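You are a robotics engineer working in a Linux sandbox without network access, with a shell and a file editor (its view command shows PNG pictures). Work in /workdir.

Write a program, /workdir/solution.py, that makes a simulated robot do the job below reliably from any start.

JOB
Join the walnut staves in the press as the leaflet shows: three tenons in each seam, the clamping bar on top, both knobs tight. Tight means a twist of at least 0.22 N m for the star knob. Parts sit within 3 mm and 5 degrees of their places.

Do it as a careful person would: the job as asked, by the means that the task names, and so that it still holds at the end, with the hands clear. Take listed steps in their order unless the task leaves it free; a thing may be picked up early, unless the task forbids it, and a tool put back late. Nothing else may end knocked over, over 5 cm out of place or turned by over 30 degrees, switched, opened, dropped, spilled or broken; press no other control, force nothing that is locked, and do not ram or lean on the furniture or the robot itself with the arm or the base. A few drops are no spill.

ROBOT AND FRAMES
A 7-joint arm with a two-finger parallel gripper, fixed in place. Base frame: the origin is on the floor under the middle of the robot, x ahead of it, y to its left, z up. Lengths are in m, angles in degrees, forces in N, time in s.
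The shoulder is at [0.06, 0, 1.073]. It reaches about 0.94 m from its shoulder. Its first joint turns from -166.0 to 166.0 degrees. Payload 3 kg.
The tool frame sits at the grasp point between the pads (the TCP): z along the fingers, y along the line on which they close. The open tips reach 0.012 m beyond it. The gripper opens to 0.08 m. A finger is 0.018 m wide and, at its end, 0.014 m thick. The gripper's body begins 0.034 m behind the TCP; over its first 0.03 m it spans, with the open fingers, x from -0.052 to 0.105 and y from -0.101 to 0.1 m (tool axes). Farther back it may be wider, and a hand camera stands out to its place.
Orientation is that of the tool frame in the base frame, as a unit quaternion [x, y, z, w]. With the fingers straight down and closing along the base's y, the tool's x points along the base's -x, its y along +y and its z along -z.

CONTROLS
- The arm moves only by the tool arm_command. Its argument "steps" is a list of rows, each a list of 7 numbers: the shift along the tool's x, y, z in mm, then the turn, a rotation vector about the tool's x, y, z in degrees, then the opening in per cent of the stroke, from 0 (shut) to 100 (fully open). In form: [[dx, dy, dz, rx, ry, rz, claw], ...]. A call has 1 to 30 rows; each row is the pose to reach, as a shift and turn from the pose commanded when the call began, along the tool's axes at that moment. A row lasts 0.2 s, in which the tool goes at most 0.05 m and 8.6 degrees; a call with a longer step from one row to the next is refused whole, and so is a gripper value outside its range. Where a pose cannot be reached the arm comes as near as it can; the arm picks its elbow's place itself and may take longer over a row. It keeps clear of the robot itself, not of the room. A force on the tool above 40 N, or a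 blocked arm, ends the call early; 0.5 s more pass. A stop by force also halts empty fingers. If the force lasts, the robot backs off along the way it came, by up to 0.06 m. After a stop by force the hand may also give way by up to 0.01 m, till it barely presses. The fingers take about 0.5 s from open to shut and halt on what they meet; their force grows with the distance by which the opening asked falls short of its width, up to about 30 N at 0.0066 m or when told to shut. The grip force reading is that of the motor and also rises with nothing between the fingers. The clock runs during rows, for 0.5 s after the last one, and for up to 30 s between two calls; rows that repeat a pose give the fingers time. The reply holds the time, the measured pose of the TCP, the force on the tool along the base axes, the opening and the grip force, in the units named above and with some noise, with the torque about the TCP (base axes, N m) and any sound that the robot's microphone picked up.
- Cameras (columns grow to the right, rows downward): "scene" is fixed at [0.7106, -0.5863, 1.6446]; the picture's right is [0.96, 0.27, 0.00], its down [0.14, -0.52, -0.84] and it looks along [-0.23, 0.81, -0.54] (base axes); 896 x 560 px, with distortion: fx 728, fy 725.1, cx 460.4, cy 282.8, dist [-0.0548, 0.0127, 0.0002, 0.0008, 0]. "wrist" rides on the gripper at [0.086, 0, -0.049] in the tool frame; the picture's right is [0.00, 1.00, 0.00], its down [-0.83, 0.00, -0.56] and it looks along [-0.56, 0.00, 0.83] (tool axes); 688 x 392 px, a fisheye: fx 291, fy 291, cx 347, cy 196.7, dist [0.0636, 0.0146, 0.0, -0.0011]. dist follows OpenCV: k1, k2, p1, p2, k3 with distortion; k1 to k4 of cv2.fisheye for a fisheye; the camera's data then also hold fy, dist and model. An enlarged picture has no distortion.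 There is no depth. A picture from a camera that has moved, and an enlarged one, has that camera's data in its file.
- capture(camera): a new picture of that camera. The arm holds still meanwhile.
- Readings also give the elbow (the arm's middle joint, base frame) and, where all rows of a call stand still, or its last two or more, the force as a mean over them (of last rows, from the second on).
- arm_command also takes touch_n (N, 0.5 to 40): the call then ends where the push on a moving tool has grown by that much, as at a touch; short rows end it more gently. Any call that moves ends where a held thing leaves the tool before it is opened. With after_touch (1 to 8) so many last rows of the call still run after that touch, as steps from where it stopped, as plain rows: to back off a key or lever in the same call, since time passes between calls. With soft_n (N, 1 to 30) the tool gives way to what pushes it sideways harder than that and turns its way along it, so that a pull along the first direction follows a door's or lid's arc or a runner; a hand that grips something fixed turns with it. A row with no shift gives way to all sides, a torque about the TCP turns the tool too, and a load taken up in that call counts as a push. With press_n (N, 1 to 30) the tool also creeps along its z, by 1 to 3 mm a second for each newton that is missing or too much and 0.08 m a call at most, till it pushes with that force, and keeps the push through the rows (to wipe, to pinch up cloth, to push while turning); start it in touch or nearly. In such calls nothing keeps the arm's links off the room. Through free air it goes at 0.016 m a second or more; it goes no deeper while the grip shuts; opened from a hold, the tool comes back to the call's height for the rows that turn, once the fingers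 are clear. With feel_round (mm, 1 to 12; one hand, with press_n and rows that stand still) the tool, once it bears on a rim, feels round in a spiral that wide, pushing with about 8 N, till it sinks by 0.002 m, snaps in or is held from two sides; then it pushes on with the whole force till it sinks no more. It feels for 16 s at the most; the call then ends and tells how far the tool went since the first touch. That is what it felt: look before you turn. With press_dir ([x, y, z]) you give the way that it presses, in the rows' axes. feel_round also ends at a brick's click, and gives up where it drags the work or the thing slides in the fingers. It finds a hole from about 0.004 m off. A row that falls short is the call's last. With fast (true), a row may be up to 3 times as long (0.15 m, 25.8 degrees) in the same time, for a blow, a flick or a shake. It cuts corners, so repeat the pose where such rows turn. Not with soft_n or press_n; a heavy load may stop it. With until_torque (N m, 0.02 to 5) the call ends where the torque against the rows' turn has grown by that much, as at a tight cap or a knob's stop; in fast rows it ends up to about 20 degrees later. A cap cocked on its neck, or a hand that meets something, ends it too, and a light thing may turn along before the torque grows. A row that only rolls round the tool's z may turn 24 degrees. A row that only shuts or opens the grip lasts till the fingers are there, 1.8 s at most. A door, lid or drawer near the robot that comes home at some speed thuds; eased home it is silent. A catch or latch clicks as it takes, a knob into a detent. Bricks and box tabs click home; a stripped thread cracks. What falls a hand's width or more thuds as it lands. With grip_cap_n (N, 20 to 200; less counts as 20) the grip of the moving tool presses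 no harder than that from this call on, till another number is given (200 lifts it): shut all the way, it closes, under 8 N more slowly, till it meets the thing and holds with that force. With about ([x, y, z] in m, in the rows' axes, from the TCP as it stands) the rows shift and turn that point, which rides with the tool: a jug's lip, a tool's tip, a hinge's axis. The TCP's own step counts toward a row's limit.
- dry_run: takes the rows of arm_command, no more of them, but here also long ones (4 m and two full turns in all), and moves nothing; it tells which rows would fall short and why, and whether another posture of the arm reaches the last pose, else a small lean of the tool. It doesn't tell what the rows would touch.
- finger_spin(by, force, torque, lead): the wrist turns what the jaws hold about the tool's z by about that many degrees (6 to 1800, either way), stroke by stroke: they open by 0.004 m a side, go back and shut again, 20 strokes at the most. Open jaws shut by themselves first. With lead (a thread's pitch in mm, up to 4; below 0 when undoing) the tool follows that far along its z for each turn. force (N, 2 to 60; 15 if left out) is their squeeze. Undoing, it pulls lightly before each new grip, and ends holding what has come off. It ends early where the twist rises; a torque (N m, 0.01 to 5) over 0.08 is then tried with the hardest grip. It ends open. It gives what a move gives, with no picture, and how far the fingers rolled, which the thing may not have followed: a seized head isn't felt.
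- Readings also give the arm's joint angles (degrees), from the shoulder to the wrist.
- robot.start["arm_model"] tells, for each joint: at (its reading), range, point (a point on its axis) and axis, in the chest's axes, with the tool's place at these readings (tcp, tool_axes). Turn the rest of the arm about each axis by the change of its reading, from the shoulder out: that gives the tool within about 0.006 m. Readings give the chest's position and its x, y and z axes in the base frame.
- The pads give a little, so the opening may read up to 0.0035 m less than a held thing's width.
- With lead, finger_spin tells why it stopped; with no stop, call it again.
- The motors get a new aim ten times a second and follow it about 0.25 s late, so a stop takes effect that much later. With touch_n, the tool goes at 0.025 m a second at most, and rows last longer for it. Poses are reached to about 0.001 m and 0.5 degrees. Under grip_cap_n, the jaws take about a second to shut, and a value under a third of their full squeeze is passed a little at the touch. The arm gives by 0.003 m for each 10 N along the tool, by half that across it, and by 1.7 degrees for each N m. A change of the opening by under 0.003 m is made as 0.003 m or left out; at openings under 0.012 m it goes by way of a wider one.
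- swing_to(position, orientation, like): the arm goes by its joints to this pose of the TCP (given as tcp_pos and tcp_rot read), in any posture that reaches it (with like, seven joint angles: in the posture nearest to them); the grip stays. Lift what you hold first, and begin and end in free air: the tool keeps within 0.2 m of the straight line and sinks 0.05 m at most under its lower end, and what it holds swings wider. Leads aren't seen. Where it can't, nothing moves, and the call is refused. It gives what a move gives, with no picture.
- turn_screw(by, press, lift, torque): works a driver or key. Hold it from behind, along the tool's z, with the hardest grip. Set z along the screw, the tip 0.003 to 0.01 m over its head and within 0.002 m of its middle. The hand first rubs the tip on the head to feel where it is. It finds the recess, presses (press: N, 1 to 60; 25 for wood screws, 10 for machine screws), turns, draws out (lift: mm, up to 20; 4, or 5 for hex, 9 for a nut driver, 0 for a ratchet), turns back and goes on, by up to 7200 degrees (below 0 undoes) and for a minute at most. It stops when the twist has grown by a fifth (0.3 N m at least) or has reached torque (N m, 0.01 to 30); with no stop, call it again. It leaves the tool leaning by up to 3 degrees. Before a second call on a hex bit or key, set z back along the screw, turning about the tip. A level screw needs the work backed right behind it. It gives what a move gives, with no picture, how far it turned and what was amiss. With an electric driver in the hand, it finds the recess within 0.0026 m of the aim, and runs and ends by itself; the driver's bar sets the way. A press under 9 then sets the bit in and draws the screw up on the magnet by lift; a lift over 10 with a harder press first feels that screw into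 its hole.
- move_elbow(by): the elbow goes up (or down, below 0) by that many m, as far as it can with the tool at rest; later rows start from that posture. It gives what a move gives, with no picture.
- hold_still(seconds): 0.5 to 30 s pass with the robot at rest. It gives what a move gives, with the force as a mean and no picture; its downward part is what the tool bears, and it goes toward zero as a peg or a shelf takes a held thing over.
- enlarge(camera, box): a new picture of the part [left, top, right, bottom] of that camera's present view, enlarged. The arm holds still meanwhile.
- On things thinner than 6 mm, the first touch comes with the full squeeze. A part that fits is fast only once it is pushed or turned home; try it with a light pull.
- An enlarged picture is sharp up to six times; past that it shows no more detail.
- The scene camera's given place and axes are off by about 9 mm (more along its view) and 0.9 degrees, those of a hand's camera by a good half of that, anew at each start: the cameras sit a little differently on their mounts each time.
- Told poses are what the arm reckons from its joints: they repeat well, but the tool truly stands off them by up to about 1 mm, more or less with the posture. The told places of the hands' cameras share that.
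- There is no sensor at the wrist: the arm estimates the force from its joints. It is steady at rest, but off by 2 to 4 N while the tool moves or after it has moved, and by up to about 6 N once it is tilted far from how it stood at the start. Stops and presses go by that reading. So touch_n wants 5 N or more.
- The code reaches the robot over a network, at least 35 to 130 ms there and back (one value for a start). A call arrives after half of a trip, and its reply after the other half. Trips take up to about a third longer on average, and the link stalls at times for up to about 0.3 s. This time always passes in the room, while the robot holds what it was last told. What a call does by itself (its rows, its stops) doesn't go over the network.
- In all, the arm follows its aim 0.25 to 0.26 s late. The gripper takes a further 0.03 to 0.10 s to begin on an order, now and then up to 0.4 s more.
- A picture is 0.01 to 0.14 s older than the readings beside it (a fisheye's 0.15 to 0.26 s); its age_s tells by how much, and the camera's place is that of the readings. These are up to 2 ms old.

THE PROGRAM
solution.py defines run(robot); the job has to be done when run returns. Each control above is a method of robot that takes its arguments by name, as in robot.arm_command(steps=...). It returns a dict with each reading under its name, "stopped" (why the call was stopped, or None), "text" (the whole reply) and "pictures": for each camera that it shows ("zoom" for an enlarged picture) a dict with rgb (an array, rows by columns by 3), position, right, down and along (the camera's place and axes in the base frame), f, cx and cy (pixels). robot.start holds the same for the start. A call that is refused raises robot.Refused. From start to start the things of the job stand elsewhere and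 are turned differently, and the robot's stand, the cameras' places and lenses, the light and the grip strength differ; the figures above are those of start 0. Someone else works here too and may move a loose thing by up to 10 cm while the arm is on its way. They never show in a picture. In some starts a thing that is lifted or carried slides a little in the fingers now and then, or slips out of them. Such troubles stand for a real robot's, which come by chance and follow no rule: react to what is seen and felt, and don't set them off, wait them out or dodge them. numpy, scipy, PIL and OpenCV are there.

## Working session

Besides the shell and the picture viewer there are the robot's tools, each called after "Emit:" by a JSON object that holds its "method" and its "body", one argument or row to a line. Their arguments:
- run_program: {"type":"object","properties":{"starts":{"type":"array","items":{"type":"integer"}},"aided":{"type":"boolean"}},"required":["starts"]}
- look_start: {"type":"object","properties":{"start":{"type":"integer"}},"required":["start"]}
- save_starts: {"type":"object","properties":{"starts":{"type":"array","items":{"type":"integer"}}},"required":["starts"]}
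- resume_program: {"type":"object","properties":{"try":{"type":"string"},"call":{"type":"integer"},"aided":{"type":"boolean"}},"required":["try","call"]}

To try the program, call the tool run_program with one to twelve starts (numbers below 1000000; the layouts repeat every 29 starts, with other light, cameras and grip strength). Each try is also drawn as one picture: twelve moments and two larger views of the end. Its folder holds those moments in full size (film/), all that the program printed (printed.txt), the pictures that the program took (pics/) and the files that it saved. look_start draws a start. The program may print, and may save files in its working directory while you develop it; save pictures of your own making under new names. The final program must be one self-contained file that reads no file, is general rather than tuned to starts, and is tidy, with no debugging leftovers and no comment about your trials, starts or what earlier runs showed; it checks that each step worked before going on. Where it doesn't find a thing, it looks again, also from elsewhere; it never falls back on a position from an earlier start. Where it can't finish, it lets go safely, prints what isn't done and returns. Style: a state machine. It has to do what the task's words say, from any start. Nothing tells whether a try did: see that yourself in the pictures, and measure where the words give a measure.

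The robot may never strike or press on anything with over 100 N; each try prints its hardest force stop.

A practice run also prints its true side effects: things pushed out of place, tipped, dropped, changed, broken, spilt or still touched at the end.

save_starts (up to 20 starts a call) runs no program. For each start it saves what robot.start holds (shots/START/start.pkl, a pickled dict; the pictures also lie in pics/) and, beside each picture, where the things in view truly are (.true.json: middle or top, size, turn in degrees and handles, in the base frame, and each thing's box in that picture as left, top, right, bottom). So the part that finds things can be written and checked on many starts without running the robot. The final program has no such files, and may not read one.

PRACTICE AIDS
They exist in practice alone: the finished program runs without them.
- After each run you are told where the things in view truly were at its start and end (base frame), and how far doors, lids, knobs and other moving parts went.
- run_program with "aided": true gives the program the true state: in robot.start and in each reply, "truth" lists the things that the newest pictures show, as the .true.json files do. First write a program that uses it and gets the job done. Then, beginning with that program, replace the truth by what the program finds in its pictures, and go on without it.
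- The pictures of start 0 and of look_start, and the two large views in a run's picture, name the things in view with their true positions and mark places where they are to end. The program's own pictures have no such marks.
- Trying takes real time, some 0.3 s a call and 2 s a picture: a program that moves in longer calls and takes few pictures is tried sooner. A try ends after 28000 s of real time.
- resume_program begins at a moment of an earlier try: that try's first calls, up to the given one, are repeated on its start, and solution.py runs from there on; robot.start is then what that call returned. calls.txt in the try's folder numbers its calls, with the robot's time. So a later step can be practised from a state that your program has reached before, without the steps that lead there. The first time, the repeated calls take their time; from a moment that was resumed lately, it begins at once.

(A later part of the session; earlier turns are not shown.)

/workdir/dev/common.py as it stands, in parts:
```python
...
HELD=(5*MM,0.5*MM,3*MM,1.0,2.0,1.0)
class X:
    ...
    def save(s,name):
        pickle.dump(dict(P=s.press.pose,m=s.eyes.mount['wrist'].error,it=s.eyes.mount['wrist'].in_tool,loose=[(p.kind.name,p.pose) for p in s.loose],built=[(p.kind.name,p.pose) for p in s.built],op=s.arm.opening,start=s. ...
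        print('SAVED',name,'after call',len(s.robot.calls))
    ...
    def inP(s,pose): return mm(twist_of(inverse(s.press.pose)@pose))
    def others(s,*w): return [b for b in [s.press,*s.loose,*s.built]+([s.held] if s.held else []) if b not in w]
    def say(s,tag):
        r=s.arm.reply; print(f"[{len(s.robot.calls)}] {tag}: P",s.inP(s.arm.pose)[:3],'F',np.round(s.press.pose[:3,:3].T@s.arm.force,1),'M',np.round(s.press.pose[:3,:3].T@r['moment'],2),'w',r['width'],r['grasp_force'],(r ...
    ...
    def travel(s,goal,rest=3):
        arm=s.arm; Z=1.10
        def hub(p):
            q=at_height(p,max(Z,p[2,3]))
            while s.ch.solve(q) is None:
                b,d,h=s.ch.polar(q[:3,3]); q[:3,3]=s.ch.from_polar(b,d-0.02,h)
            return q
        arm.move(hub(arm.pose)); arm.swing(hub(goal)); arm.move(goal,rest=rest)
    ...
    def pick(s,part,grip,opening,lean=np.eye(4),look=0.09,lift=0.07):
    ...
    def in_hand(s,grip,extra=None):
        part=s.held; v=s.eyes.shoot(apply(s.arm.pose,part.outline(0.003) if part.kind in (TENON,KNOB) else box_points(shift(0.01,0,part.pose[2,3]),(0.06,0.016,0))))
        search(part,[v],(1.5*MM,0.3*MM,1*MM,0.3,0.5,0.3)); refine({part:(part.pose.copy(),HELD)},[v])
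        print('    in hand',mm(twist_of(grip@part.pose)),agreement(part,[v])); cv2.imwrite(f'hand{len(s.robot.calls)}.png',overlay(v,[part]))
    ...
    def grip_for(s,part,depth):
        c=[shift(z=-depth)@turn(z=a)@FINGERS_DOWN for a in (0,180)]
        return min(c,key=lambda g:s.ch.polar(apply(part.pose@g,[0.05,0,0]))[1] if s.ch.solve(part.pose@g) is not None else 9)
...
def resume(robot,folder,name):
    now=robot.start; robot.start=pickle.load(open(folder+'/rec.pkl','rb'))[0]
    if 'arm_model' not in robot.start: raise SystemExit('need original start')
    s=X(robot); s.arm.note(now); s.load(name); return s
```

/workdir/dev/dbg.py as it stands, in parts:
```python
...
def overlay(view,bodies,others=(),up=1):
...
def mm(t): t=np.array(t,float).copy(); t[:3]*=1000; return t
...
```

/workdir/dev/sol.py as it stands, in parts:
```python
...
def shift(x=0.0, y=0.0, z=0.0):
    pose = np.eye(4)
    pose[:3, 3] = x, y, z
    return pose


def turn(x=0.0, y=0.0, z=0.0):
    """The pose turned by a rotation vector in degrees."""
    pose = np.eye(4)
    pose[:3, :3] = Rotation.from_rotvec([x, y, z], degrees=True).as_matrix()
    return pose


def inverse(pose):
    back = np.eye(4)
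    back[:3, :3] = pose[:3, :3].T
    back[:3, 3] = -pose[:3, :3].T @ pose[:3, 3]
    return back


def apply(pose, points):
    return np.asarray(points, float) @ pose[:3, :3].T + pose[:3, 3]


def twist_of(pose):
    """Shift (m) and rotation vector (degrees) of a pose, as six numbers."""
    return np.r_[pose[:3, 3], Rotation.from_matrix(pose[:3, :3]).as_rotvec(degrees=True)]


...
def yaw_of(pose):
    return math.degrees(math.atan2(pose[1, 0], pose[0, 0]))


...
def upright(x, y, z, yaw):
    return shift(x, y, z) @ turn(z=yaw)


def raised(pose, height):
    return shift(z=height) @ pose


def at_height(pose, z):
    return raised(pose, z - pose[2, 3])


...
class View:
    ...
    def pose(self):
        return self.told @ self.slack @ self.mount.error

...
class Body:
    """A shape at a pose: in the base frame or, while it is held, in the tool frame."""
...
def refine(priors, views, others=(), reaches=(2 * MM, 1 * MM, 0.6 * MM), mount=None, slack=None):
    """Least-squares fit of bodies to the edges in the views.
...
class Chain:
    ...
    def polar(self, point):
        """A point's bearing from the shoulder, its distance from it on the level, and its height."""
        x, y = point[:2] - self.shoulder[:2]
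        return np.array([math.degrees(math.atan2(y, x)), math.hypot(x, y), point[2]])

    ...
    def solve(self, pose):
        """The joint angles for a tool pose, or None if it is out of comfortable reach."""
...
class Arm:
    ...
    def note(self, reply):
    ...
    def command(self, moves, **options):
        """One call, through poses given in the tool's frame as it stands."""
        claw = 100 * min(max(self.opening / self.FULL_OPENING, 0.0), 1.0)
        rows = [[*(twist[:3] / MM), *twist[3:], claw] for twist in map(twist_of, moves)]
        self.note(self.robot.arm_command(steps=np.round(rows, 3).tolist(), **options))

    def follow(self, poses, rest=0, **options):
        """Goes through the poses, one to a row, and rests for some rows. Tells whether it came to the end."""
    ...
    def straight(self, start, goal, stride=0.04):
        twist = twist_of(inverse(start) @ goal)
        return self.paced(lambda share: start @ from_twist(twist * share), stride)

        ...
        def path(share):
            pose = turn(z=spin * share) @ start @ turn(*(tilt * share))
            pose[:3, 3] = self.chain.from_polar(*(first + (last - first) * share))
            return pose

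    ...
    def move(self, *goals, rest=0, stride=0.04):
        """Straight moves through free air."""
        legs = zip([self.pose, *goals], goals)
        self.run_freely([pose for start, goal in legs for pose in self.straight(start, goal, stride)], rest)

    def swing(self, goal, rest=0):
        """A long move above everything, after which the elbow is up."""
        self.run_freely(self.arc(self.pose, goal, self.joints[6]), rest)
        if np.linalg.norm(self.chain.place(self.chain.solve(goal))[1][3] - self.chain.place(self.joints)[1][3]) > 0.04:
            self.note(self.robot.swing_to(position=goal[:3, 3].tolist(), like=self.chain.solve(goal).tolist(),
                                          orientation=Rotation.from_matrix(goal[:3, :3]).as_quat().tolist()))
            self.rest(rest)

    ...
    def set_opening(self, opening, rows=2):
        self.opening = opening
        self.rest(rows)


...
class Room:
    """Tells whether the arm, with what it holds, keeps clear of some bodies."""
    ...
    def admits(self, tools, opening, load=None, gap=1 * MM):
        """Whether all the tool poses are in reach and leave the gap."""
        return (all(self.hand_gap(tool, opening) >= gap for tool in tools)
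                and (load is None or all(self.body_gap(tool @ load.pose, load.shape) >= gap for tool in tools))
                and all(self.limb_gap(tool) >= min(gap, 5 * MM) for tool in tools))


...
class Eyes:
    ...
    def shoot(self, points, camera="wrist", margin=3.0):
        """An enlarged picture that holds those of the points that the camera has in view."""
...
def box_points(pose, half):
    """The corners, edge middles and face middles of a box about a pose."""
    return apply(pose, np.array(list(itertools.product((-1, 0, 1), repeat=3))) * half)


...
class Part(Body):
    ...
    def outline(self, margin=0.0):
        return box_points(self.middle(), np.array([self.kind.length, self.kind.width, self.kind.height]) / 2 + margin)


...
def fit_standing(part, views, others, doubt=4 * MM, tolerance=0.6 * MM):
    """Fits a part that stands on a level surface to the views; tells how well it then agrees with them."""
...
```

Emit:
{"method": "resume_program", "body": {
  "try": "009_start2",
  "call": 161
}}

```text
start 2: the program ran to its end; ended at 438 s after 102 calls; force stops 0; side effects: pressed on pn press with the arm or base; picture: runs/011_start2/film.png
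truly, at the start (base frame, m): outer walnut stave middle [0.146, 0.58, 0.768], turned -130.0 degrees; small loose tenon middle [0.595, 0.166, 0.772], turned -41.0 degrees; small loose tenon middle [0.626, 0.202, 0.772], turned -41.0 degrees; small loose tenon middle [0.658, 0.239, 0.772], turned -41.0 degrees; inner walnut stave middle [0.032, 0.674, 0.768], turned 51.0 degrees; small loose tenon middle [0.627, 0.139, 0.772], turned -41.0 degrees; small loose tenon middle [0.658, 0.175, 0.772], turned -41.0 degrees; small loose tenon middle [0.689, 0.211, 0.772], turned -41.0 degrees; inner walnut stave middle [0.558, 0.25, 0.768], turned 43.0 degrees; small loose tenon middle [0.659, 0.111, 0.772], turned -41.0 degrees; small loose tenon middle [0.69, 0.148, 0.772], turned -41.0 degrees; small loose tenon middle [0.721, 0.184, 0.772], turned -41.0 degrees; outer walnut stave middle [0.099, 0.631, 0.768], turned 46.0 degrees; maple clamping bar middle [0.288, 0.35, 0.751], turned -48.0 degrees; star knob middle [0.17, 0.355, 0.751], turned 113.0 degrees; star knob middle [0.488, 0.079, 0.751], turned -58.0 degrees
truly, at the end (base frame, m): outer walnut stave middle [0.355, 0.441, 0.786], turned 135.0 degrees; inner walnut stave middle [0.355, 0.441, 0.842], turned -45.0 degrees; small loose tenon middle [0.284, 0.512, 0.869], turned 135.0 degrees; small loose tenon middle [0.355, 0.441, 0.869], turned -45.0 degrees; small loose tenon middle [0.426, 0.37, 0.869], turned -45.0 degrees; inner walnut stave middle [0.558, 0.25, 0.768], turned 43.0 degrees; small loose tenon middle [0.659, 0.111, 0.772], turned -41.0 degrees; small loose tenon middle [0.69, 0.148, 0.772], turned -41.0 degrees; small loose tenon middle [0.721, 0.184, 0.772], turned -41.0 degrees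; outer walnut stave middle [0.099, 0.631, 0.768], turned 46.0 degrees; maple clamping bar middle [0.263, 0.325, 0.751], turned -48.0 degrees; star knob middle [0.17, 0.355, 0.751], turned 113.0 degrees; star knob middle [0.488, 0.079, 0.751], turned -58.0 degrees; tenon holder middle [0.658, 0.175, 0.752], turned -41.0 degrees
truly, parts that move: extractor switch turns from -25 (shut) to 25 (open) degrees: -25 at the start, -25 to -25 on the way, -25 at the end
 0.398  0.153 -0.094 -0.     0.005 -0.26 ]
look 0.92 [-0.409 -0.106 -0.156 -0.003  0.007  0.078]
[80] down: P [397.538  75.444  29.658] F [ 0.4  0.8 -0.1] M [0.01 0.14 0.11] w 0.0194 0.0  
    err [-0.45   0.524  0.173  0.192  0.002  0.051]
[81] shut: P [397.538  75.444  29.758] F [ 0.4  0.8 -0.1] M [-0.    0.13  0.12] w 0.0074 20.6  
[82] shut: P [397.609  75.373  29.758] F [0.4 0.8 0. ] M [-0.01  0.13  0.1 ] w 0.0074 20.8  
    expected in hand [-0.515 -0.463  0.071  0.192 -0.002  0.051]
[83] lifted: P [397.527  74.891  69.758] F [-0.9  1.8 -0.4] M [-0.3  -0.08 -0.12] w 0.0074 20.7  
    in hand [ 0.252  0.211 -0.574 -0.611 -0.051 -0.06 ] (np.float64(0.9855072463768116), np.int64(69))
    in hand [ 0.163  0.2   -0.563 -0.324  0.189  0.327] (np.float64(0.9855072463768116), np.int64(69))
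    lower moved [ 0.071  0.28  -0.012 -0.001 -0.004  0.035] (np.float64(0.9848484848484849), np.int64(66))
[92] touch: P [ 99.116   0.72  126.6  ] F [-0.3 -0.4  4. ] M [-0.11  0.02  0.08] w 0.0074 21.2  
    vs goal [ 0.219  0.309  0.824 -0.157 -0.098 -0.01 ]
[93] press: P [ 99.257   1.285 126.399] F [-1.  -1.9 13.7] M [-0.21  0.08  0.09] w 0.0074 21.0  
    vs goal [ 0.082  0.874  1.03  -0.413 -0.116  0.034]
[94] open: P [ 99.186   1.073 126.499] F [ 0.   0.5 -0.6] M [-0.05  0.08  0.11] w 0.0194 0.0  
    placed [ 98.763   0.895 130.904  -0.185   0.421  -0.512] (np.float64(0.9354838709677419), np.int64(93))
look 1.0 [-0.486 -0.163 -0.1   -0.002  0.008  0.072]
Traceback (most recent call last):
  File "/workdir/dev/rec.py", line 52, in run_with
    try: fn(r)
         ~~^^^
  File "/workdir/dev/exp2.py", line 15, in main
    s.stave(INNER_STAVE,2)
    ~~~~~~~^^^^^^^^^^^^^^^
  File "/workdir/dev/common.py", line 120, in stave
    s.pick(part,grip,0.042)
    ~~~~~~^^^^^^^^^^^^^^^^^
  File "/workdir/dev/common.py", line 84, in pick
    if h!=look: arm.move(raised(part.pose@grip@lean,h),rest=3)
                ~~~~~~~~^^^^^^^^^^^^^^^^^^^^^^^^^^^^^^^^^^^^^^
  File "/workdir/dev/sol.py", line 748, in move
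    self.run_freely([pose for start, goal in legs for pose in self.straight(start, goal, stride)], rest)
    ~~~~~~~~~~~~~~~^^^^^^^^^^^^^^^^^^^^^^^^^^^^^^^^^^^^^^^^^^^^^^^^^^^^^^^^^^^^^^^^^^^^^^^^^^^^^^^^^^^^^
  File "/workdir/dev/sol.py", line 760, in run_freely
    raise Trouble(f"the arm was stopped: {self.stopped}")
sol.Trouble: the arm was stopped: stopped in row 4: the arm was blocked; the commanded pose is now the measured one
real 155s, of that in calls 153s, 102 calls
```

```bash
cd /workdir; cat > dev/exp2.py <<'E'
from common import *
def main(robot):
    s=resume(robot,'/workdir/runs/009_start2','/workdir/runs/009_start2/s0.pkl'); arm=s.arm; P=s.press.pose; ch=s.ch
    def ok(part,grip,op,lean=np.eye(4)):
        room=Room(ch,s.others(part)); g=part.pose@grip@lean
        return room.admits([raised(g,h) for h in (0,0.03,0.06,0.1,0.15,0.2,0.25)],op)
    def put_back(part,op,goal):
        arm.move(raised(goal,0.012),stride=0.02); arm.follow(arm.straight(arm.pose,raised(goal,-0.002),0.004),rest=1,touch_n=6); s.say('put')
        arm.set_opening(op,3); part.held=False; s.held=None; s.loose.append(part); part.pose=goal@inverse(s.g)
        arm.move(raised(arm.pose,0.08),rest=2); v=s.eyes.shoot(part.outline(0.01)); old=part.pose.copy(); print('  back',fit_standing(part,[v],s.others(part)),mm(twist_of(inverse(old)@part.pose)))
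    def elbow(tag): print(tag,arm.joints,'want',ch.solve(arm.pose),arm.reply['elbow'],arm.reply['time_s'],s.inP(arm.pose)[:3])
    elbow('now')
    arm.note(robot.move_elbow(by=0.3)); elbow('move_elbow'); print(arm.reply['text'][-200:])
    arm.note(robot.swing_to(position=arm.pose[:3,3].tolist(),orientation=Rotation.from_matrix(arm.pose[:3,:3]).as_quat().tolist(),like=ch.solve(arm.pose).tolist())); elbow('swing_to'); print(arm.reply['text'][-200:])
    part=[p for p in s.loose if p.kind is INNER_STAVE][0]
    for off in (0.04,0.075):
        grip=[g for g in [shift(o,0,-0.017)@turn(z=a)@FINGERS_DOWN for o in (off,-off) for a in (0,180)] if ok(part,g,0.042)][0]
        s.g=grip; home=part.pose@grip
        s.pick(part,grip,0.042,lift=0.03)
        arm.move(raised(arm.pose,0.06),raised(arm.pose,0.0),rest=15); s.in_hand(grip)
        put_back(part,0.042,home)
    grip=s.g=s.grip_for(part,0.017); home=part.pose@grip
    lean=min((turn(x=a) for a in (20,-20)),key=lambda l:s.inP(part.pose@grip@l@shift(z=-0.2))[0]); print('ok',ok(part,grip,0.05,lean))
    s.pick(part,grip,0.05,lean=lean,lift=0.03)
    put_back(part,0.042,home)
    # tenon with a roll
    ten=[p for p in s.loose if p.kind is TENON][-1]; grip=s.g=s.grip_for(ten,0.004); home=ten.pose@grip
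    lean=min((turn(x=a) for a in (9,-9)),key=lambda l:ch.polar(apply(ten.pose@grip@l,[0,0,-0.2]))[1]); print('ok',ok(ten,grip,0.02,lean))
    s.pick(ten,grip,0.022,lean=lean,look=0.06,lift=0.04)
    v=s.eyes.shoot(s.rack.outline(0.01)); old=s.rack.pose.copy(); print('  rack',fit_standing(s.rack,[v],s.others(s.rack)),mm(twist_of(inverse(old)@s.rack.pose)))
    put_back(ten,0.02,home)
    # knob straight on to a rod
    knob=[p for p in s.loose if p.kind is KNOB][1]
    grips=[shift(z=-0.004)@turn(z=a)@FINGERS_DOWN for a in range(0,360,60)]
    grip=min([g for g in grips if ok(knob,g,0.055)],key=lambda g:abs(ch.solve(knob.pose@g)[6]+45))
    s.pick(knob,grip,0.055,look=0.06,lift=0.04)
    T=at_height(P@shift(-ROD_PLACE),0.758+ROD_HEIGHT+KNOB_HEIGHT)
    T=min((T@turn(z=a) for a in range(0,360,15)),key=lambda t:abs(ch.solve(t@inverse(knob.pose))[6]+45) if ch.solve(t@inverse(knob.pose)) is not None else 999)
    goal=T@inverse(knob.pose); s.travel(raised(goal,0.015)); s.in_hand(grip)
    s.eyes.shoot(box_points(T@shift(z=-0.03),(0.03,0.03,0.04))); s.eyes.shoot(box_points(T@shift(z=-0.03),(0.03,0.03,0.04)),'scene')
    goal=T@inverse(knob.pose)
    arm.follow(arm.straight(arm.pose,raised(goal,-0.012),0.003),rest=2,touch_n=6); s.say('touch'); print('    vs goal',mm(twist_of(inverse(goal)@arm.pose)))
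    s.save('k.pkl')
    for by in (360,720):
        t=arm.reply['time_s']; arm.note(robot.finger_spin(by=by,force=15,torque=0.3,lead=1.25)); s.say('spin'); print(arm.reply['time_s']-t,arm.reply['text'][-400:],arm.reply.keys()); print('    vs goal',mm(twist_of(inverse(goal)@arm.pose)))
        s.eyes.shoot(box_points(T@shift(z=-0.02),(0.03,0.03,0.04))); s.eyes.shoot(box_points(T@shift(z=-0.03),(0.03,0.03,0.04)),'scene')
E
```

```text
(no output)
```

Emit:
{"method": "resume_program", "body": {
  "try": "009_start2",
  "call": 25
}}

```text
start 2: the program ran to its end; ended at 225 s after 108 calls; force stops 0; side effects: none; picture: runs/012_start2/film.png
truly, at the start (base frame, m): outer walnut stave middle [0.146, 0.58, 0.768], turned -130.0 degrees; small loose tenon middle [0.595, 0.166, 0.772], turned -41.0 degrees; small loose tenon middle [0.626, 0.202, 0.772], turned -41.0 degrees; small loose tenon middle [0.658, 0.239, 0.772], turned -41.0 degrees; inner walnut stave middle [0.032, 0.674, 0.768], turned 51.0 degrees; small loose tenon middle [0.627, 0.139, 0.772], turned -41.0 degrees; small loose tenon middle [0.658, 0.175, 0.772], turned -41.0 degrees; small loose tenon middle [0.689, 0.211, 0.772], turned -41.0 degrees; inner walnut stave middle [0.558, 0.25, 0.768], turned 43.0 degrees; small loose tenon middle [0.659, 0.111, 0.772], turned -41.0 degrees; small loose tenon middle [0.69, 0.148, 0.772], turned -41.0 degrees; small loose tenon middle [0.721, 0.184, 0.772], turned -41.0 degrees; outer walnut stave middle [0.099, 0.631, 0.768], turned 46.0 degrees; maple clamping bar middle [0.288, 0.35, 0.751], turned -48.0 degrees; star knob middle [0.17, 0.355, 0.751], turned 113.0 degrees; star knob middle [0.488, 0.079, 0.751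], turned -58.0 degrees
truly, at the end (base frame, m): outer walnut stave middle [0.145, 0.581, 0.768], turned -131.0 degrees; inner walnut stave middle [0.034, 0.675, 0.768], turned 50.0 degrees; small loose tenon middle [0.691, 0.215, 0.772], turned -40.0 degrees; inner walnut stave middle [0.558, 0.25, 0.768], turned 43.0 degrees; small loose tenon middle [0.734, 0.237, 0.744], turned -92.0 degrees; outer walnut stave middle [0.099, 0.631, 0.768], turned 46.0 degrees; maple clamping bar middle [0.289, 0.35, 0.751], turned -48.0 degrees; star knob middle [0.128, 0.499, 0.751], turned 161.0 degrees; star knob middle [0.488, 0.079, 0.751], turned -58.0 degrees; leaflet middle [0.31, 0.827, 0.873], turned -40.0 degrees
-0.109  0.22 ]
[92] shut: P [ -69.727 -192.177    0.316] F [-0.2  1.4  0.2] M [-0.2   0.06  0.16] w 0.0372 21.4  
[93] shut: P [ -69.727 -192.177    0.316] F [-0.3  1.4  0.1] M [-0.21  0.04  0.16] w 0.0372 21.2  
    expected in hand [ 0.511  0.058  0.167 -0.178  0.089 -0.193]
[94] lifted: P [ -69.95  -192.234   40.416] F [-0.8  0.4 -2.8] M [-0.04  0.06 -0.05] w 0.0372 21.0  
    in hand [-0.074 -0.015  0.054 -0.192  0.39   0.017] (np.float64(0.9907834101382489), np.int64(161))
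    in hand [-0.039 -0.084  0.088 -0.238  0.396  0.042] (np.float64(0.9907834101382489), np.int64(161))
[102] touch: P [-173.869    0.356  278.724] F [ 0.5 -0.4 -0.3] M [0.09 0.11 0.12] w 0.0372 21.2 stopped in row 9: the force on the tool  
    vs goal [ 0.188 -0.191  1.115  0.192  0.038 -0.255]
SAVED k.pkl after call 102
[103] spin: P [-174.435    1.203  275.924] F [ 0.4  1.5 -1.8] M [-0.16  0.23  0.02] w 0.0 16.5 the grip shut on nothing 
19.5 -0.172, 0.001, -0.003]
force: [1.4, 0.8, -1.8]
mean force: [1.37, 0.8, -1.79]
moment: [0.05, 0.28, 0.02]
width: 0.0
grasp_force: 16.5
joint angles: [58.3, 9.4, 15.4, 112.7, -3.0, 58.0, -85.1]
elbow: [0.1099, 0.1221, 1.372]
chest position: [-0.0, 0.0, 1.073]
chest axes: [[1.0, 0.0, 0.0], [0.0, 1.0, 0.0], [0.0, 0.0, 1.0]]
heard: thud
fingers rolled: 140.0
strokes: 2
stopped: the grip shut on nothing dict_keys(['stopped', 'text', 'time_s', 'tcp_pos', 'tcp_rot', 'force', 'mean force', 'moment', 'width', 'grasp_force', 'joint angles', 'elbow', 'chest position', 'chest axes', 'heard', 'fingers rolled', 'strokes', 'pictures'])
    vs goal [ -0.578  -0.84    3.921  -0.104  -0.215 -40.289]
[106] spin: P [-174.435    1.203  275.924] F [ 0.4  1.5 -1.8] M [-0.16  0.22  0.01] w 0.0 15.6 the jaws are shut, and hold nothing 
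2.3000000000000114 , -0.172, 0.001, -0.003]
force: [1.4, 0.8, -1.8]
mean force: [1.37, 0.81, -1.83]
moment: [0.04, 0.27, 0.01]
width: 0.0
grasp_force: 15.6
joint angles: [58.3, 9.4, 15.4, 112.7, -3.0, 58.0, -85.1]
elbow: [0.1099, 0.1221, 1.372]
chest position: [-0.0, 0.0, 1.073]
chest axes: [[1.0, 0.0, 0.0], [0.0, 1.0, 0.0], [0.0, 0.0, 1.0]]
fingers rolled: 0.0
strokes: 0
stopped: the jaws are shut, and hold nothing dict_keys(['stopped', 'text', 'time_s', 'tcp_pos', 'tcp_rot', 'force', 'mean force', 'moment', 'width', 'grasp_force', 'joint angles', 'elbow', 'chest position', 'chest axes', 'fingers rolled', 'strokes', 'pictures'])
    vs goal [ -0.578  -0.84    3.921  -0.104  -0.215 -40.289]
real 161s, of that in calls 159s, 108 calls
```

```bash
cd /workdir; grep -v '^\(tcp_\|force\|mean force\|moment\|width\|grasp\|joint\|elbow\|chest\)' $(ls -d runs/*|tail -1)/printed.txt | cut -c1-260 | head -70
```

```text
now [ 34.2  -5.4  22.1 118.9   2.3  66.4 -80. ] want [ 57.007  -5.027   0.    118.914   0.101  66.237 -78.357] [0.081, 0.0521, 1.3949] 44.6 [ -6.936  -5.041 349.772]
move_elbow [ 34.2  -5.4  22.1 118.9   2.3  66.4 -80. ] want [ 57.016  -5.036   0.    118.924   0.101  66.236 -78.348] [0.081, 0.0521, 1.3949] 45.5 [ -7.006  -5.112 349.772]
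.3, 66.4, -80.0]
out of reach, approached as far as the arm can: row 1
swing_to [ 55.1  -5.    1.9 118.9   0.3  66.3 -78.5] want [ 57.035  -5.002   0.    118.874   0.077  66.364 -78.425] [0.0891, 0.0461, 1.3949] 46.9 [ -7.077  -5.324 349.672]
p_force: 0.1
look 1.0 [-0.247 -0.158 -0.685  0.001 -0.12  -0.107]
look 1.0 [-0.427  0.097 -0.347  0.001 -0.017 -0.003]
[11] down: P [-397.22   -23.003   19.97 ] F [-1.1  2.  -1.6] M [-0.13 -0.12  0.17] w 0.042 0.0  
    err [ 0.987 -0.194 -0.092  0.175  0.279  0.084]
[12] shut: P [-397.574  -23.074   19.47 ] F [-1.5  2.3 -1.3] M [-0.2  -0.26  0.25] w 0.024 20.8  
[13] shut: P [-397.433  -22.933   19.47 ] F [-1.7  1.9 -1.3] M [-0.3  -0.23  0.22] w 0.024 21.3  
    expected in hand [-0.959 -0.422  0.686  0.13   0.388 -0.02 ]
[14] lifted: P [-397.086  -23.7     49.07 ] F [-0.4  1.7 -5. ] M [-0.16  0.02 -0.04] w 0.024 21.4  
    in hand [-0.679 -0.203  0.658  0.832  0.594  0.017] (np.float64(1.0), np.int64(96))
    in hand [-0.655 -0.211  0.626  1.137  0.549 -0.01 ] (np.float64(1.0), np.int64(96))
[19] put: P [-396.795  -23.71    19.57 ] F [ 0.6  1.2 -0.8] M [-0.25  0.12  0.27] w 0.024 20.2  
  back 1.0 [-0.798 -0.083 -0.794  0.001 -0.111 -0.318]
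look 1.0 [-0.206  0.146 -0.144  0.003 -0.025  0.012]
look 1.0 [-0.204 -0.452 -0.352  0.001  0.045  0.022]
[31] down: P [-399.587   10.158   19.058] F [ 0.7  0.6 -0.2] M [0.04 0.17 0.13] w 0.042 0.1  
    err [-0.234  0.198  0.561 -0.194  0.026  0.063]
[32] shut: P [-399.587   10.158   19.058] F [0.7 0.6 0. ] M [0.05 0.21 0.1 ] w 0.024 20.9  
[33] shut: P [-399.587   10.158   19.058] F [0.8 0.6 0.1] M [-0.02  0.22  0.08] w 0.024 21.2  
    expected in hand [0.242 0.057 0.595 0.194 0.026 0.063]
[34] lifted: P [-400.02    10.309   49.358] F [-0.6  1.6 -3.6] M [0.13 0.1  0.01] w 0.024 20.8  
    in hand [ 0.354 -0.065  0.424  0.288 -0.036 -0.071] (np.float64(1.0), np.int64(84))
    in hand [ 0.343 -0.095  0.327  0.295 -0.117 -0.044] (np.float64(1.0), np.int64(83))
[39] put: P [-400.012   11.572   19.358] F [ 0.7  1.  -1.7] M [0.07 0.18 0.06] w 0.024 21.1  
  back 1.0 [ 1.088 -0.103 -0.007  0.002 -0.024  0.025]
ok True
look 1.0 [-0.199  0.183 -0.121 -0.     0.063 -0.038]
look 1.0 [-0.18  -0.382  0.155  0.007 -0.057  0.009]
[52] down: P [-392.372  -63.727   20.184] F [ 0.1  0.3 -0.3] M [0.02 0.06 0.1 ] w 0.0499 0.1  
    err [ 0.598 -0.282 -0.022  0.034  0.092  0.186]
[53] shut: P [-392.442  -64.222   19.984] F [-0.3  0.4 -0.3] M [-0.01  0.02  0.02] w 0.024 21.1  
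[54] shut: P [-392.442  -64.222   19.984] F [-0.1  0.4 -0.7] M [ 0.04  0.04 -0.04] w 0.024 21.2  
    expected in hand [ 1.075  0.21   0.082 -0.218 -0.029  0.208]
[55] lifted: P [-392.026  -63.647   49.784] F [-0.5  0.5 -5.3] M [-0.1  -0.07 -0.05] w 0.024 21.1  
    in hand [ 0.771  0.238  1.785 -0.535 -0.026  0.003] (np.float64(0.9875), np.int64(80))
[58] put: P [-392.938  -62.739   17.984] F [ 0.4  1.9 -0.6] M [-0.35  0.16  0.17] w 0.024 20.6  
  back 1.0 [ 0.953  0.429  0.057  0.     0.051 -0.114]
ok True
look 0.9 [ 0.698  0.227 -0.067 -0.007  0.003 -0.449]
look 0.91 [-0.005 -0.211 -0.257  0.006  0.009  0.605]
[71] down: P [439.467  78.102  29.569] F [0.  0.3 0. ] M [-0.12  0.19  0.11] w 0.0218 0.1  
    err [-0.009  0.006  0.242  0.076 -0.17  -0.079]
[72] shut: P [439.608  77.819  29.469] F [-0.2 -0.2 -0.3] M [-0.13  0.1   0.03] w 0.0074 20.6  
[73] shut: P [439.608  77.819  29.569] F [-0.2 -0.7 -0.6] M [-0.14  0.11  0.04] w 0.0074 20.8  
    expected in hand [-0.131  0.265  0.237 -0.206 -0.046 -0.069]
[74] lifted: P [439.597  77.973  69.269] F [-0.8  0.4 -0.7] M [-0.01 -0.15 -0.09] w 0.0074 20.8  
    in hand [ 0.962  0.121 -0.263  0.011  0.992 -0.247] (np.float64(1.0), np.int64(68))
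  rack 0.9586206896551724 [ 0.894  4.549 -0.191  0.015 -0.003  0.788]
[78] put: P [438.968  78.317  41.568] F [-0.4 -0.8 -0.5] M [0.13 0.23 0.09] w 0.0074 20.3 stopped in row 4: the force on the tool  
  back 0.2545454545454545 [-5.918 -4.255  0.007 -0.    -0.     2.079]
look 0.99 [ 0.34  -1.971 -0.123  0.008 -0.001 -0.04 ]
look 1.0 [-0.032 -0.196 -0.475 -0.004 -0.013 -0.126]
[91] down: P [ -69.797 -192.247    0.416] F [-0.1  1.6  0.4] M [-0.21  0.07  0.18] w 0.0554 0.0  
    err [-0.251  0.552  0.067  0.166 -0.109  0.22 ]
[92] shut: P [ -69.727 -192.177    0.316] F [-0.2  1.4  0.2] M [-0.2   0.06  0.16] w 0.0372 21.4  
[93] shut: P [ -69.727 -192.177    0.316] F [-0.3  1.4  0.1] M [-0.21  0.04  0.16] w 0.0372 21.2  
    expected in hand [ 0.511  0.058  0.167 -0.178  0.089 -0.193]
[94] lifted: P [ -69.95  -192.234   40.416] F [-0.8  0.4 -2.8] M [-0.04  0.06 -0.05] w 0.0372 21.0  
    in hand [-0.074 -0.015  0.054 -0.192  0.39   0.017] (np.float64(0.9907834101382489), np.int64(161))
    in hand [-0.039 -0.084  0.088 -0.238  0.396  0.042] (np.float64(0.9907834101382489), np.int64(161))
[102] touch: P [-173.869    0.356  278.724] F [ 0.5 -0.4 -0.3] M [0.09 0.11 0.12] w 0.0372 21.2 stopped in row 9: the force on the tool  
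    vs goal [ 0.188 -0.191  1.115  0.192  0.038 -0.255]
SAVED k.pkl after call 102
[103] spin: P [-174.435    1.203  275.924] F [ 0.4  1.5 -1.8] M [-0.16  0.23  0.02] w 0.0 16.5 the grip shut on nothing 
19.5 -0.172, 0.001, -0.003]
```

```bash
cd /workdir; R=runs/012_start2; ls $R/pics | tail -8; tail -12 $R/calls.txt | cut -c1-150; python3 - <<'E'
import cv2,glob,numpy as np,os
fs=sorted(glob.glob('/workdir/runs/012_start2/pics/*.png'),key=lambda f:int(os.path.basename(f).split('_')[0]))[-7:-3]
ims=[cv2.imread(f) for f in fs]; ims=[cv2.resize(i,(int(i.shape[1]*400/i.shape[0]),400),interpolation=cv2.INTER_AREA) for i in ims]
cv2.imwrite('/workdir/view/a.png',np.hstack(ims[:3]))
E
```

```text
158_zoom.json
158_zoom.png
159_zoom.json
159_zoom.png
161_zoom.json
161_zoom.png
162_zoom.json
162_zoom.png
122 198.1 s arm_command
123 199.9 s arm_command
124 200.0 s enlarge
125 200.1 s enlarge
126 200.2 s enlarge
127 202.6 s arm_command
128 222.1 s finger_spin
129 222.2 s enlarge
130 222.3 s enlarge
131 224.4 s finger_spin
132 224.5 s enlarge
133 224.6 s enlarge
```

View /workdir/view/a.png

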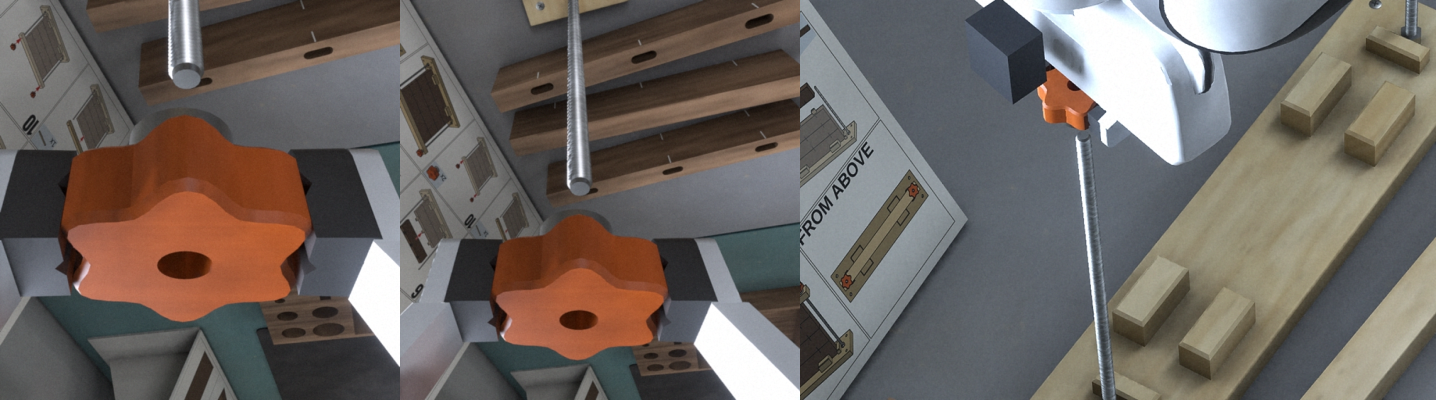

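```bash
cd /workdir; cp runs/009_start2/rec.pkl dev/rec2.pkl; cat > dev/exp2.py <<'E'
from common import *
def main(robot):
    s=resume(robot,'/workdir/runs/009_start2','/workdir/runs/012_start2/k.pkl'); arm=s.arm; P=s.press.pose; ch=s.ch
    def say(t): s.say(t); print('       q7',arm.joints[6],'heard',arm.reply.get('heard'),arm.reply['time_s'])
    say('start')
    arm.command([np.eye(4)]*4,press_n=5); say('press')
    arm.command([turn(z=-15*k) for k in range(1,11)],press_n=5); say('back')
    for k in range(5):
        arm.command([turn(z=15*k) for k in range(1,5)],press_n=5); say('fwd')
    T=arm.pose.copy()
    s.eyes.shoot(box_points(T@shift(z=0.01),(0.025,0.025,0.02)),'scene')
    arm.follow(arm.straight(arm.pose,raised(arm.pose,0.004),0.001),rest=2,touch_n=6); say('pull')
    s.eyes.shoot(box_points(T@shift(z=0.01),(0.025,0.025,0.02)),'scene')
    s.in_hand(shift(z=-0.004)@FINGERS_DOWN)
    if arm.stopped or 1:
        arm.command([np.eye(4)]*4,press_n=2); say('press')
        for by in (360,):
            t=arm.reply['time_s']; arm.note(robot.finger_spin(by=by,force=15,torque=0.3,lead=1.25)); say('spin'); print(arm.reply['text'][-120:])
            s.eyes.shoot(box_points(T@shift(z=0.01),(0.025,0.025,0.02)),'scene')
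E
```

```text
(no output)
```

Emit:
{"method": "resume_program", "body": {
  "try": "012_start2",
  "call": 127
}}

```text
start 2: the program ran to its end; ended at 254 s after 14 calls; force stops 0; side effects: none; picture: runs/013_start2/film.png
truly, at the start (base frame, m): outer walnut stave middle [0.146, 0.58, 0.768], turned -130.0 degrees; small loose tenon middle [0.595, 0.166, 0.772], turned -41.0 degrees; small loose tenon middle [0.626, 0.202, 0.772], turned -41.0 degrees; small loose tenon middle [0.658, 0.239, 0.772], turned -41.0 degrees; inner walnut stave middle [0.032, 0.674, 0.768], turned 51.0 degrees; small loose tenon middle [0.627, 0.139, 0.772], turned -41.0 degrees; small loose tenon middle [0.658, 0.175, 0.772], turned -41.0 degrees; small loose tenon middle [0.689, 0.211, 0.772], turned -41.0 degrees; inner walnut stave middle [0.558, 0.25, 0.768], turned 43.0 degrees; small loose tenon middle [0.659, 0.111, 0.772], turned -41.0 degrees; small loose tenon middle [0.69, 0.148, 0.772], turned -41.0 degrees; small loose tenon middle [0.721, 0.184, 0.772], turned -41.0 degrees; outer walnut stave middle [0.099, 0.631, 0.768], turned 46.0 degrees; maple clamping bar middle [0.288, 0.35, 0.751], turned -48.0 degrees; star knob middle [0.17, 0.355, 0.751], turned 113.0 degrees; star knob middle [0.488, 0.079, 0.751], turned -58.0 degrees
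truly, at the end (base frame, m): outer walnut stave middle [0.146, 0.58, 0.768], turned -130.0 degrees; inner walnut stave middle [0.034, 0.675, 0.768], turned 50.0 degrees; small loose tenon middle [0.691, 0.215, 0.772], turned -40.0 degrees; inner walnut stave middle [0.558, 0.25, 0.768], turned 43.0 degrees; small loose tenon middle [0.776, 0.212, 0.744], turned -93.0 degrees; outer walnut stave middle [0.099, 0.631, 0.768], turned 46.0 degrees; maple clamping bar middle [0.288, 0.35, 0.751], turned -48.0 degrees; star knob middle [0.232, 0.563, 1.021], turned -66.0 degrees; star knob middle [0.488, 0.079, 0.751], turned -58.0 degrees; leaflet middle [0.31, 0.827, 0.873], turned -40.0 degrees
[0] start: P [-174.012    0.498  280.724] F [ 1.4 -0.4 -0.7] M [0.08 0.21 0.14] w 0.0372 20.7 stopped in row 9: the force on the tool  
       q7 -46.2 heard None 202.5
[1] press: P [-174.082    0.568  280.624] F [ 2.  -1.3  4.3] M [0.06 0.19 0.13] w 0.0372 20.7  
       q7 -46.2 heard None 203.9
[2] back: P [-175.211    0.564  271.524] F [-2.9  0.2  2.1] M [-0.07  0.25 -0.16] w 0.041 20.6  
       q7 -194.1 heard None 206.5
[3] fwd: P [-173.373    1.273  271.524] F [0.7 0.1 5.4] M [-0.21 -0.16 -0.1 ] w 0.0408 20.7  
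       q7 -134.9 heard None 207.9
[4] fwd: P [-171.887   -0.21   271.025] F [ 5.9 -6.4  6.2] M [-0.21  0.11  0.06] w 0.0408 21.2  
       q7 -75.5 heard None 209.2
[5] fwd: P [-172.38    -1.979  270.725] F [  6.1 -12.    5.8] M [0.05 0.15 0.1 ] w 0.0408 20.0  
       q7 -15.8 heard None 210.6
[6] fwd: P [-174.077   -2.263  270.525] F [  3.  -13.1   4.7] M [-0.02 -0.09  0.03] w 0.0408 21.0  
       q7 44.2 heard None 212.0
[7] fwd: P [-175.209   -1.275  270.124] F [-0.5 -5.   3.3] M [-0.29  0.08  0.03] w 0.0408 21.1  
       q7 103.3 heard None 213.3
[9] pull: P [-175.209   -1.275  270.124] F [-1.3 -3.2 -4. ] M [-0.22  0.2   0.01] w 0.0408 20.3  
       q7 103.3 heard None 215.8
    in hand [ 0.    -0.001  0.782 -0.162 -0.308 60.73 ] (np.float64(0.7022222222222223), np.int64(169))
[12] press: P [-175.209   -1.275  270.124] F [-0.5 -4.6  1.9] M [-0.25  0.16  0.03] w 0.0408 20.7  
       q7 103.3 heard None 217.4
[13] spin: P [-173.936   -0.85   268.224] F [-0.2  1.3 -0.8] M [-0.18  0.12  0.05] w 0.0619 0.0  
       q7 -73.0 heard None 254.0
ion: [-0.0, 0.0, 1.073]
chest axes: [[1.0, 0.0, 0.0], [0.0, 1.0, 0.0], [0.0, 0.0, 1.0]]
fingers rolled: 360.0
strokes: 4
real 43s, of that in calls 43s, 14 calls
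```

```bash
cd /workdir; grep -v '^\(tcp_\|force\|mean force\|moment\|width\|grasp\|joint\|elbow\|chest\)' $(ls -d runs/*|tail -1)/printed.txt | cut -c1-200 | head -14
```

```text
[0] start: P [-174.012    0.498  280.724] F [ 1.4 -0.4 -0.7] M [0.08 0.21 0.14] w 0.0372 20.7 stopped in row 9: the force on the tool  
       q7 -46.2 heard None 202.5
[1] press: P [-174.082    0.568  280.624] F [ 2.  -1.3  4.3] M [0.06 0.19 0.13] w 0.0372 20.7  
       q7 -46.2 heard None 203.9
[2] back: P [-175.211    0.564  271.524] F [-2.9  0.2  2.1] M [-0.07  0.25 -0.16] w 0.041 20.6  
       q7 -194.1 heard None 206.5
[3] fwd: P [-173.373    1.273  271.524] F [0.7 0.1 5.4] M [-0.21 -0.16 -0.1 ] w 0.0408 20.7  
       q7 -134.9 heard None 207.9
[4] fwd: P [-171.887   -0.21   271.025] F [ 5.9 -6.4  6.2] M [-0.21  0.11  0.06] w 0.0408 21.2  
       q7 -75.5 heard None 209.2
[5] fwd: P [-172.38    -1.979  270.725] F [  6.1 -12.    5.8] M [0.05 0.15 0.1 ] w 0.0408 20.0  
       q7 -15.8 heard None 210.6
[6] fwd: P [-174.077   -2.263  270.525] F [  3.  -13.1   4.7] M [-0.02 -0.09  0.03] w 0.0408 21.0  
       q7 44.2 heard None 212.0
```

```bash
cd /workdir
cat > dev/exp2.py <<'E'
from common import *
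def main(robot):
    s=resume(robot,'/workdir/runs/009_start2','/workdir/runs/012_start2/k.pkl'); arm=s.arm; P=s.press.pose; ch=s.ch; knob=s.held
    def say(t): s.say(t)
    grip=shift(z=-0.004)@FINGERS_DOWN
    H=arm.pose.copy(); V=[]
    for a in (0,-90,-150):
        arm.move(H@turn(z=a),rest=4)
        V.append(s.eyes.shoot(np.vstack([apply(arm.pose,knob.outline(0.004)),box_points(P@shift(-ROD_PLACE,0,ROD_HEIGHT-0.01),(0.01,0.01,0.012))])))
        b=Body(s.press.shape,P.copy()); refine({b:(P,(2*MM,2*MM,1*MM,0.01,0.01,0.01)),knob:(knob.pose.copy(),HELD)},V[-1:]); print(a,'rod',s.inP(b.pose)[:3],'knob',mm(twist_of(grip@knob.pose)))
    b=Body(s.press.shape,P.copy()); refine({b:(P,(2*MM,2*MM,1*MM,0.01,0.01,0.01)),knob:(knob.pose.copy(),HELD)},V,slack=(0.1*MM,)*3+(0.02,)*3); print('all rod',s.inP(b.pose)[:3],'knob',mm(twist_of(grip@knob.pose)))
    cv2.imwrite('ov.png',np.hstack([overlay(v,[b,knob]) for v in V]))
    rod=apply(b.pose,[-ROD_PLACE,0,ROD_HEIGHT])
    for d in ((0,0),(0.7,0),(-0.7,0),(0,0.7),(0,-0.7),(1.3,0),(-1.3,0),(0,1.3),(0,-1.3),(0,0)):
        T=arm.pose@knob.pose; T=upright(*rod,yaw_of(T))@shift(z=KNOB_HEIGHT); goal=T@inverse(knob.pose)
        g=goal@shift(d[0]*MM,d[1]*MM)
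        arm.move(raised(g,0.003),rest=3); e0=mm(twist_of(inverse(goal)@arm.pose))
        arm.follow(arm.straight(arm.pose,raised(g,-0.012),0.002),rest=2,touch_n=7)
        print(d,'before',e0[:2],'after',mm(twist_of(inverse(goal)@arm.pose))[:3],arm.force,bool(arm.stopped),arm.width,arm.reply.get('heard'))
        ok=arm.follow(arm.straight(arm.pose,raised(arm.pose,0.012),0.003),rest=1,touch_n=7); print('      up',ok,arm.force)
        if not ok: break
E
```

```text
(no output)
```

Emit:
{"method": "resume_program", "body": {
  "try": "012_start2",
  "call": 126
}}

```text
start 2: the program ran to its end; ended at 216 s after 9 calls; force stops 0; side effects: pn knob0 is still touched; picture: runs/014_start2/film.png
truly, at the start (base frame, m): outer walnut stave middle [0.146, 0.58, 0.768], turned -130.0 degrees; small loose tenon middle [0.595, 0.166, 0.772], turned -41.0 degrees; small loose tenon middle [0.626, 0.202, 0.772], turned -41.0 degrees; small loose tenon middle [0.658, 0.239, 0.772], turned -41.0 degrees; inner walnut stave middle [0.032, 0.674, 0.768], turned 51.0 degrees; small loose tenon middle [0.627, 0.139, 0.772], turned -41.0 degrees; small loose tenon middle [0.658, 0.175, 0.772], turned -41.0 degrees; small loose tenon middle [0.689, 0.211, 0.772], turned -41.0 degrees; inner walnut stave middle [0.558, 0.25, 0.768], turned 43.0 degrees; small loose tenon middle [0.659, 0.111, 0.772], turned -41.0 degrees; small loose tenon middle [0.69, 0.148, 0.772], turned -41.0 degrees; small loose tenon middle [0.721, 0.184, 0.772], turned -41.0 degrees; outer walnut stave middle [0.099, 0.631, 0.768], turned 46.0 degrees; maple clamping bar middle [0.288, 0.35, 0.751], turned -48.0 degrees; star knob middle [0.17, 0.355, 0.751], turned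 113.0 degrees; star knob middle [0.488, 0.079, 0.751], turned -58.0 degrees
truly, at the end (base frame, m): outer walnut stave middle [0.146, 0.58, 0.768], turned -130.0 degrees; small loose tenon middle [0.598, 0.168, 0.772], turned -40.0 degrees; small loose tenon middle [0.629, 0.205, 0.772], turned -40.0 degrees; small loose tenon middle [0.659, 0.242, 0.772], turned -40.0 degrees; inner walnut stave middle [0.034, 0.675, 0.768], turned 50.0 degrees; small loose tenon middle [0.63, 0.141, 0.772], turned -40.0 degrees; small loose tenon middle [0.661, 0.178, 0.772], turned -40.0 degrees; small loose tenon middle [0.691, 0.215, 0.772], turned -40.0 degrees; inner walnut stave middle [0.558, 0.25, 0.768], turned 43.0 degrees; small loose tenon middle [0.663, 0.116, 0.772], turned -40.0 degrees; small loose tenon middle [0.694, 0.153, 0.772], turned -40.0 degrees; small loose tenon middle [0.734, 0.237, 0.744], turned -92.0 degrees; outer walnut stave middle [0.099, 0.631, 0.768], turned 46.0 degrees; maple clamping bar middle [0.288, 0.35, 0.751], turned -48.0 degrees; star knob middle [0.232, 0.563, 1.023], turned -90.0 degrees; star knob middle [0.488, 0.079, 0.751], turned -58.0 degrees
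0 rod [-0.403 -0.367  0.316] knob [ 0.077 -0.073  0.101 -0.436  0.265 60.066]
-90 rod [ 0.462  0.38  -0.502] knob [ 0.235 -0.046  0.172 -0.46   0.031 60.033]
-150 rod [ 0.033 -0.322 -1.165] knob [ 0.258 -0.02   0.206 -0.429  0.132 60.032]
all rod [ 0.276 -0.537 -1.459] knob [ 0.201 -0.045  0.165 -0.435  0.13  60.043]
(0, 0) before [-0.275 -0.607] after [ 0.343 -0.233  6.847] [-0.3  1.9 -0.4] True 0.0372 None
      up False [-1.3  1.9 -2.3]
real 20s, of that in calls 20s, 9 calls
```

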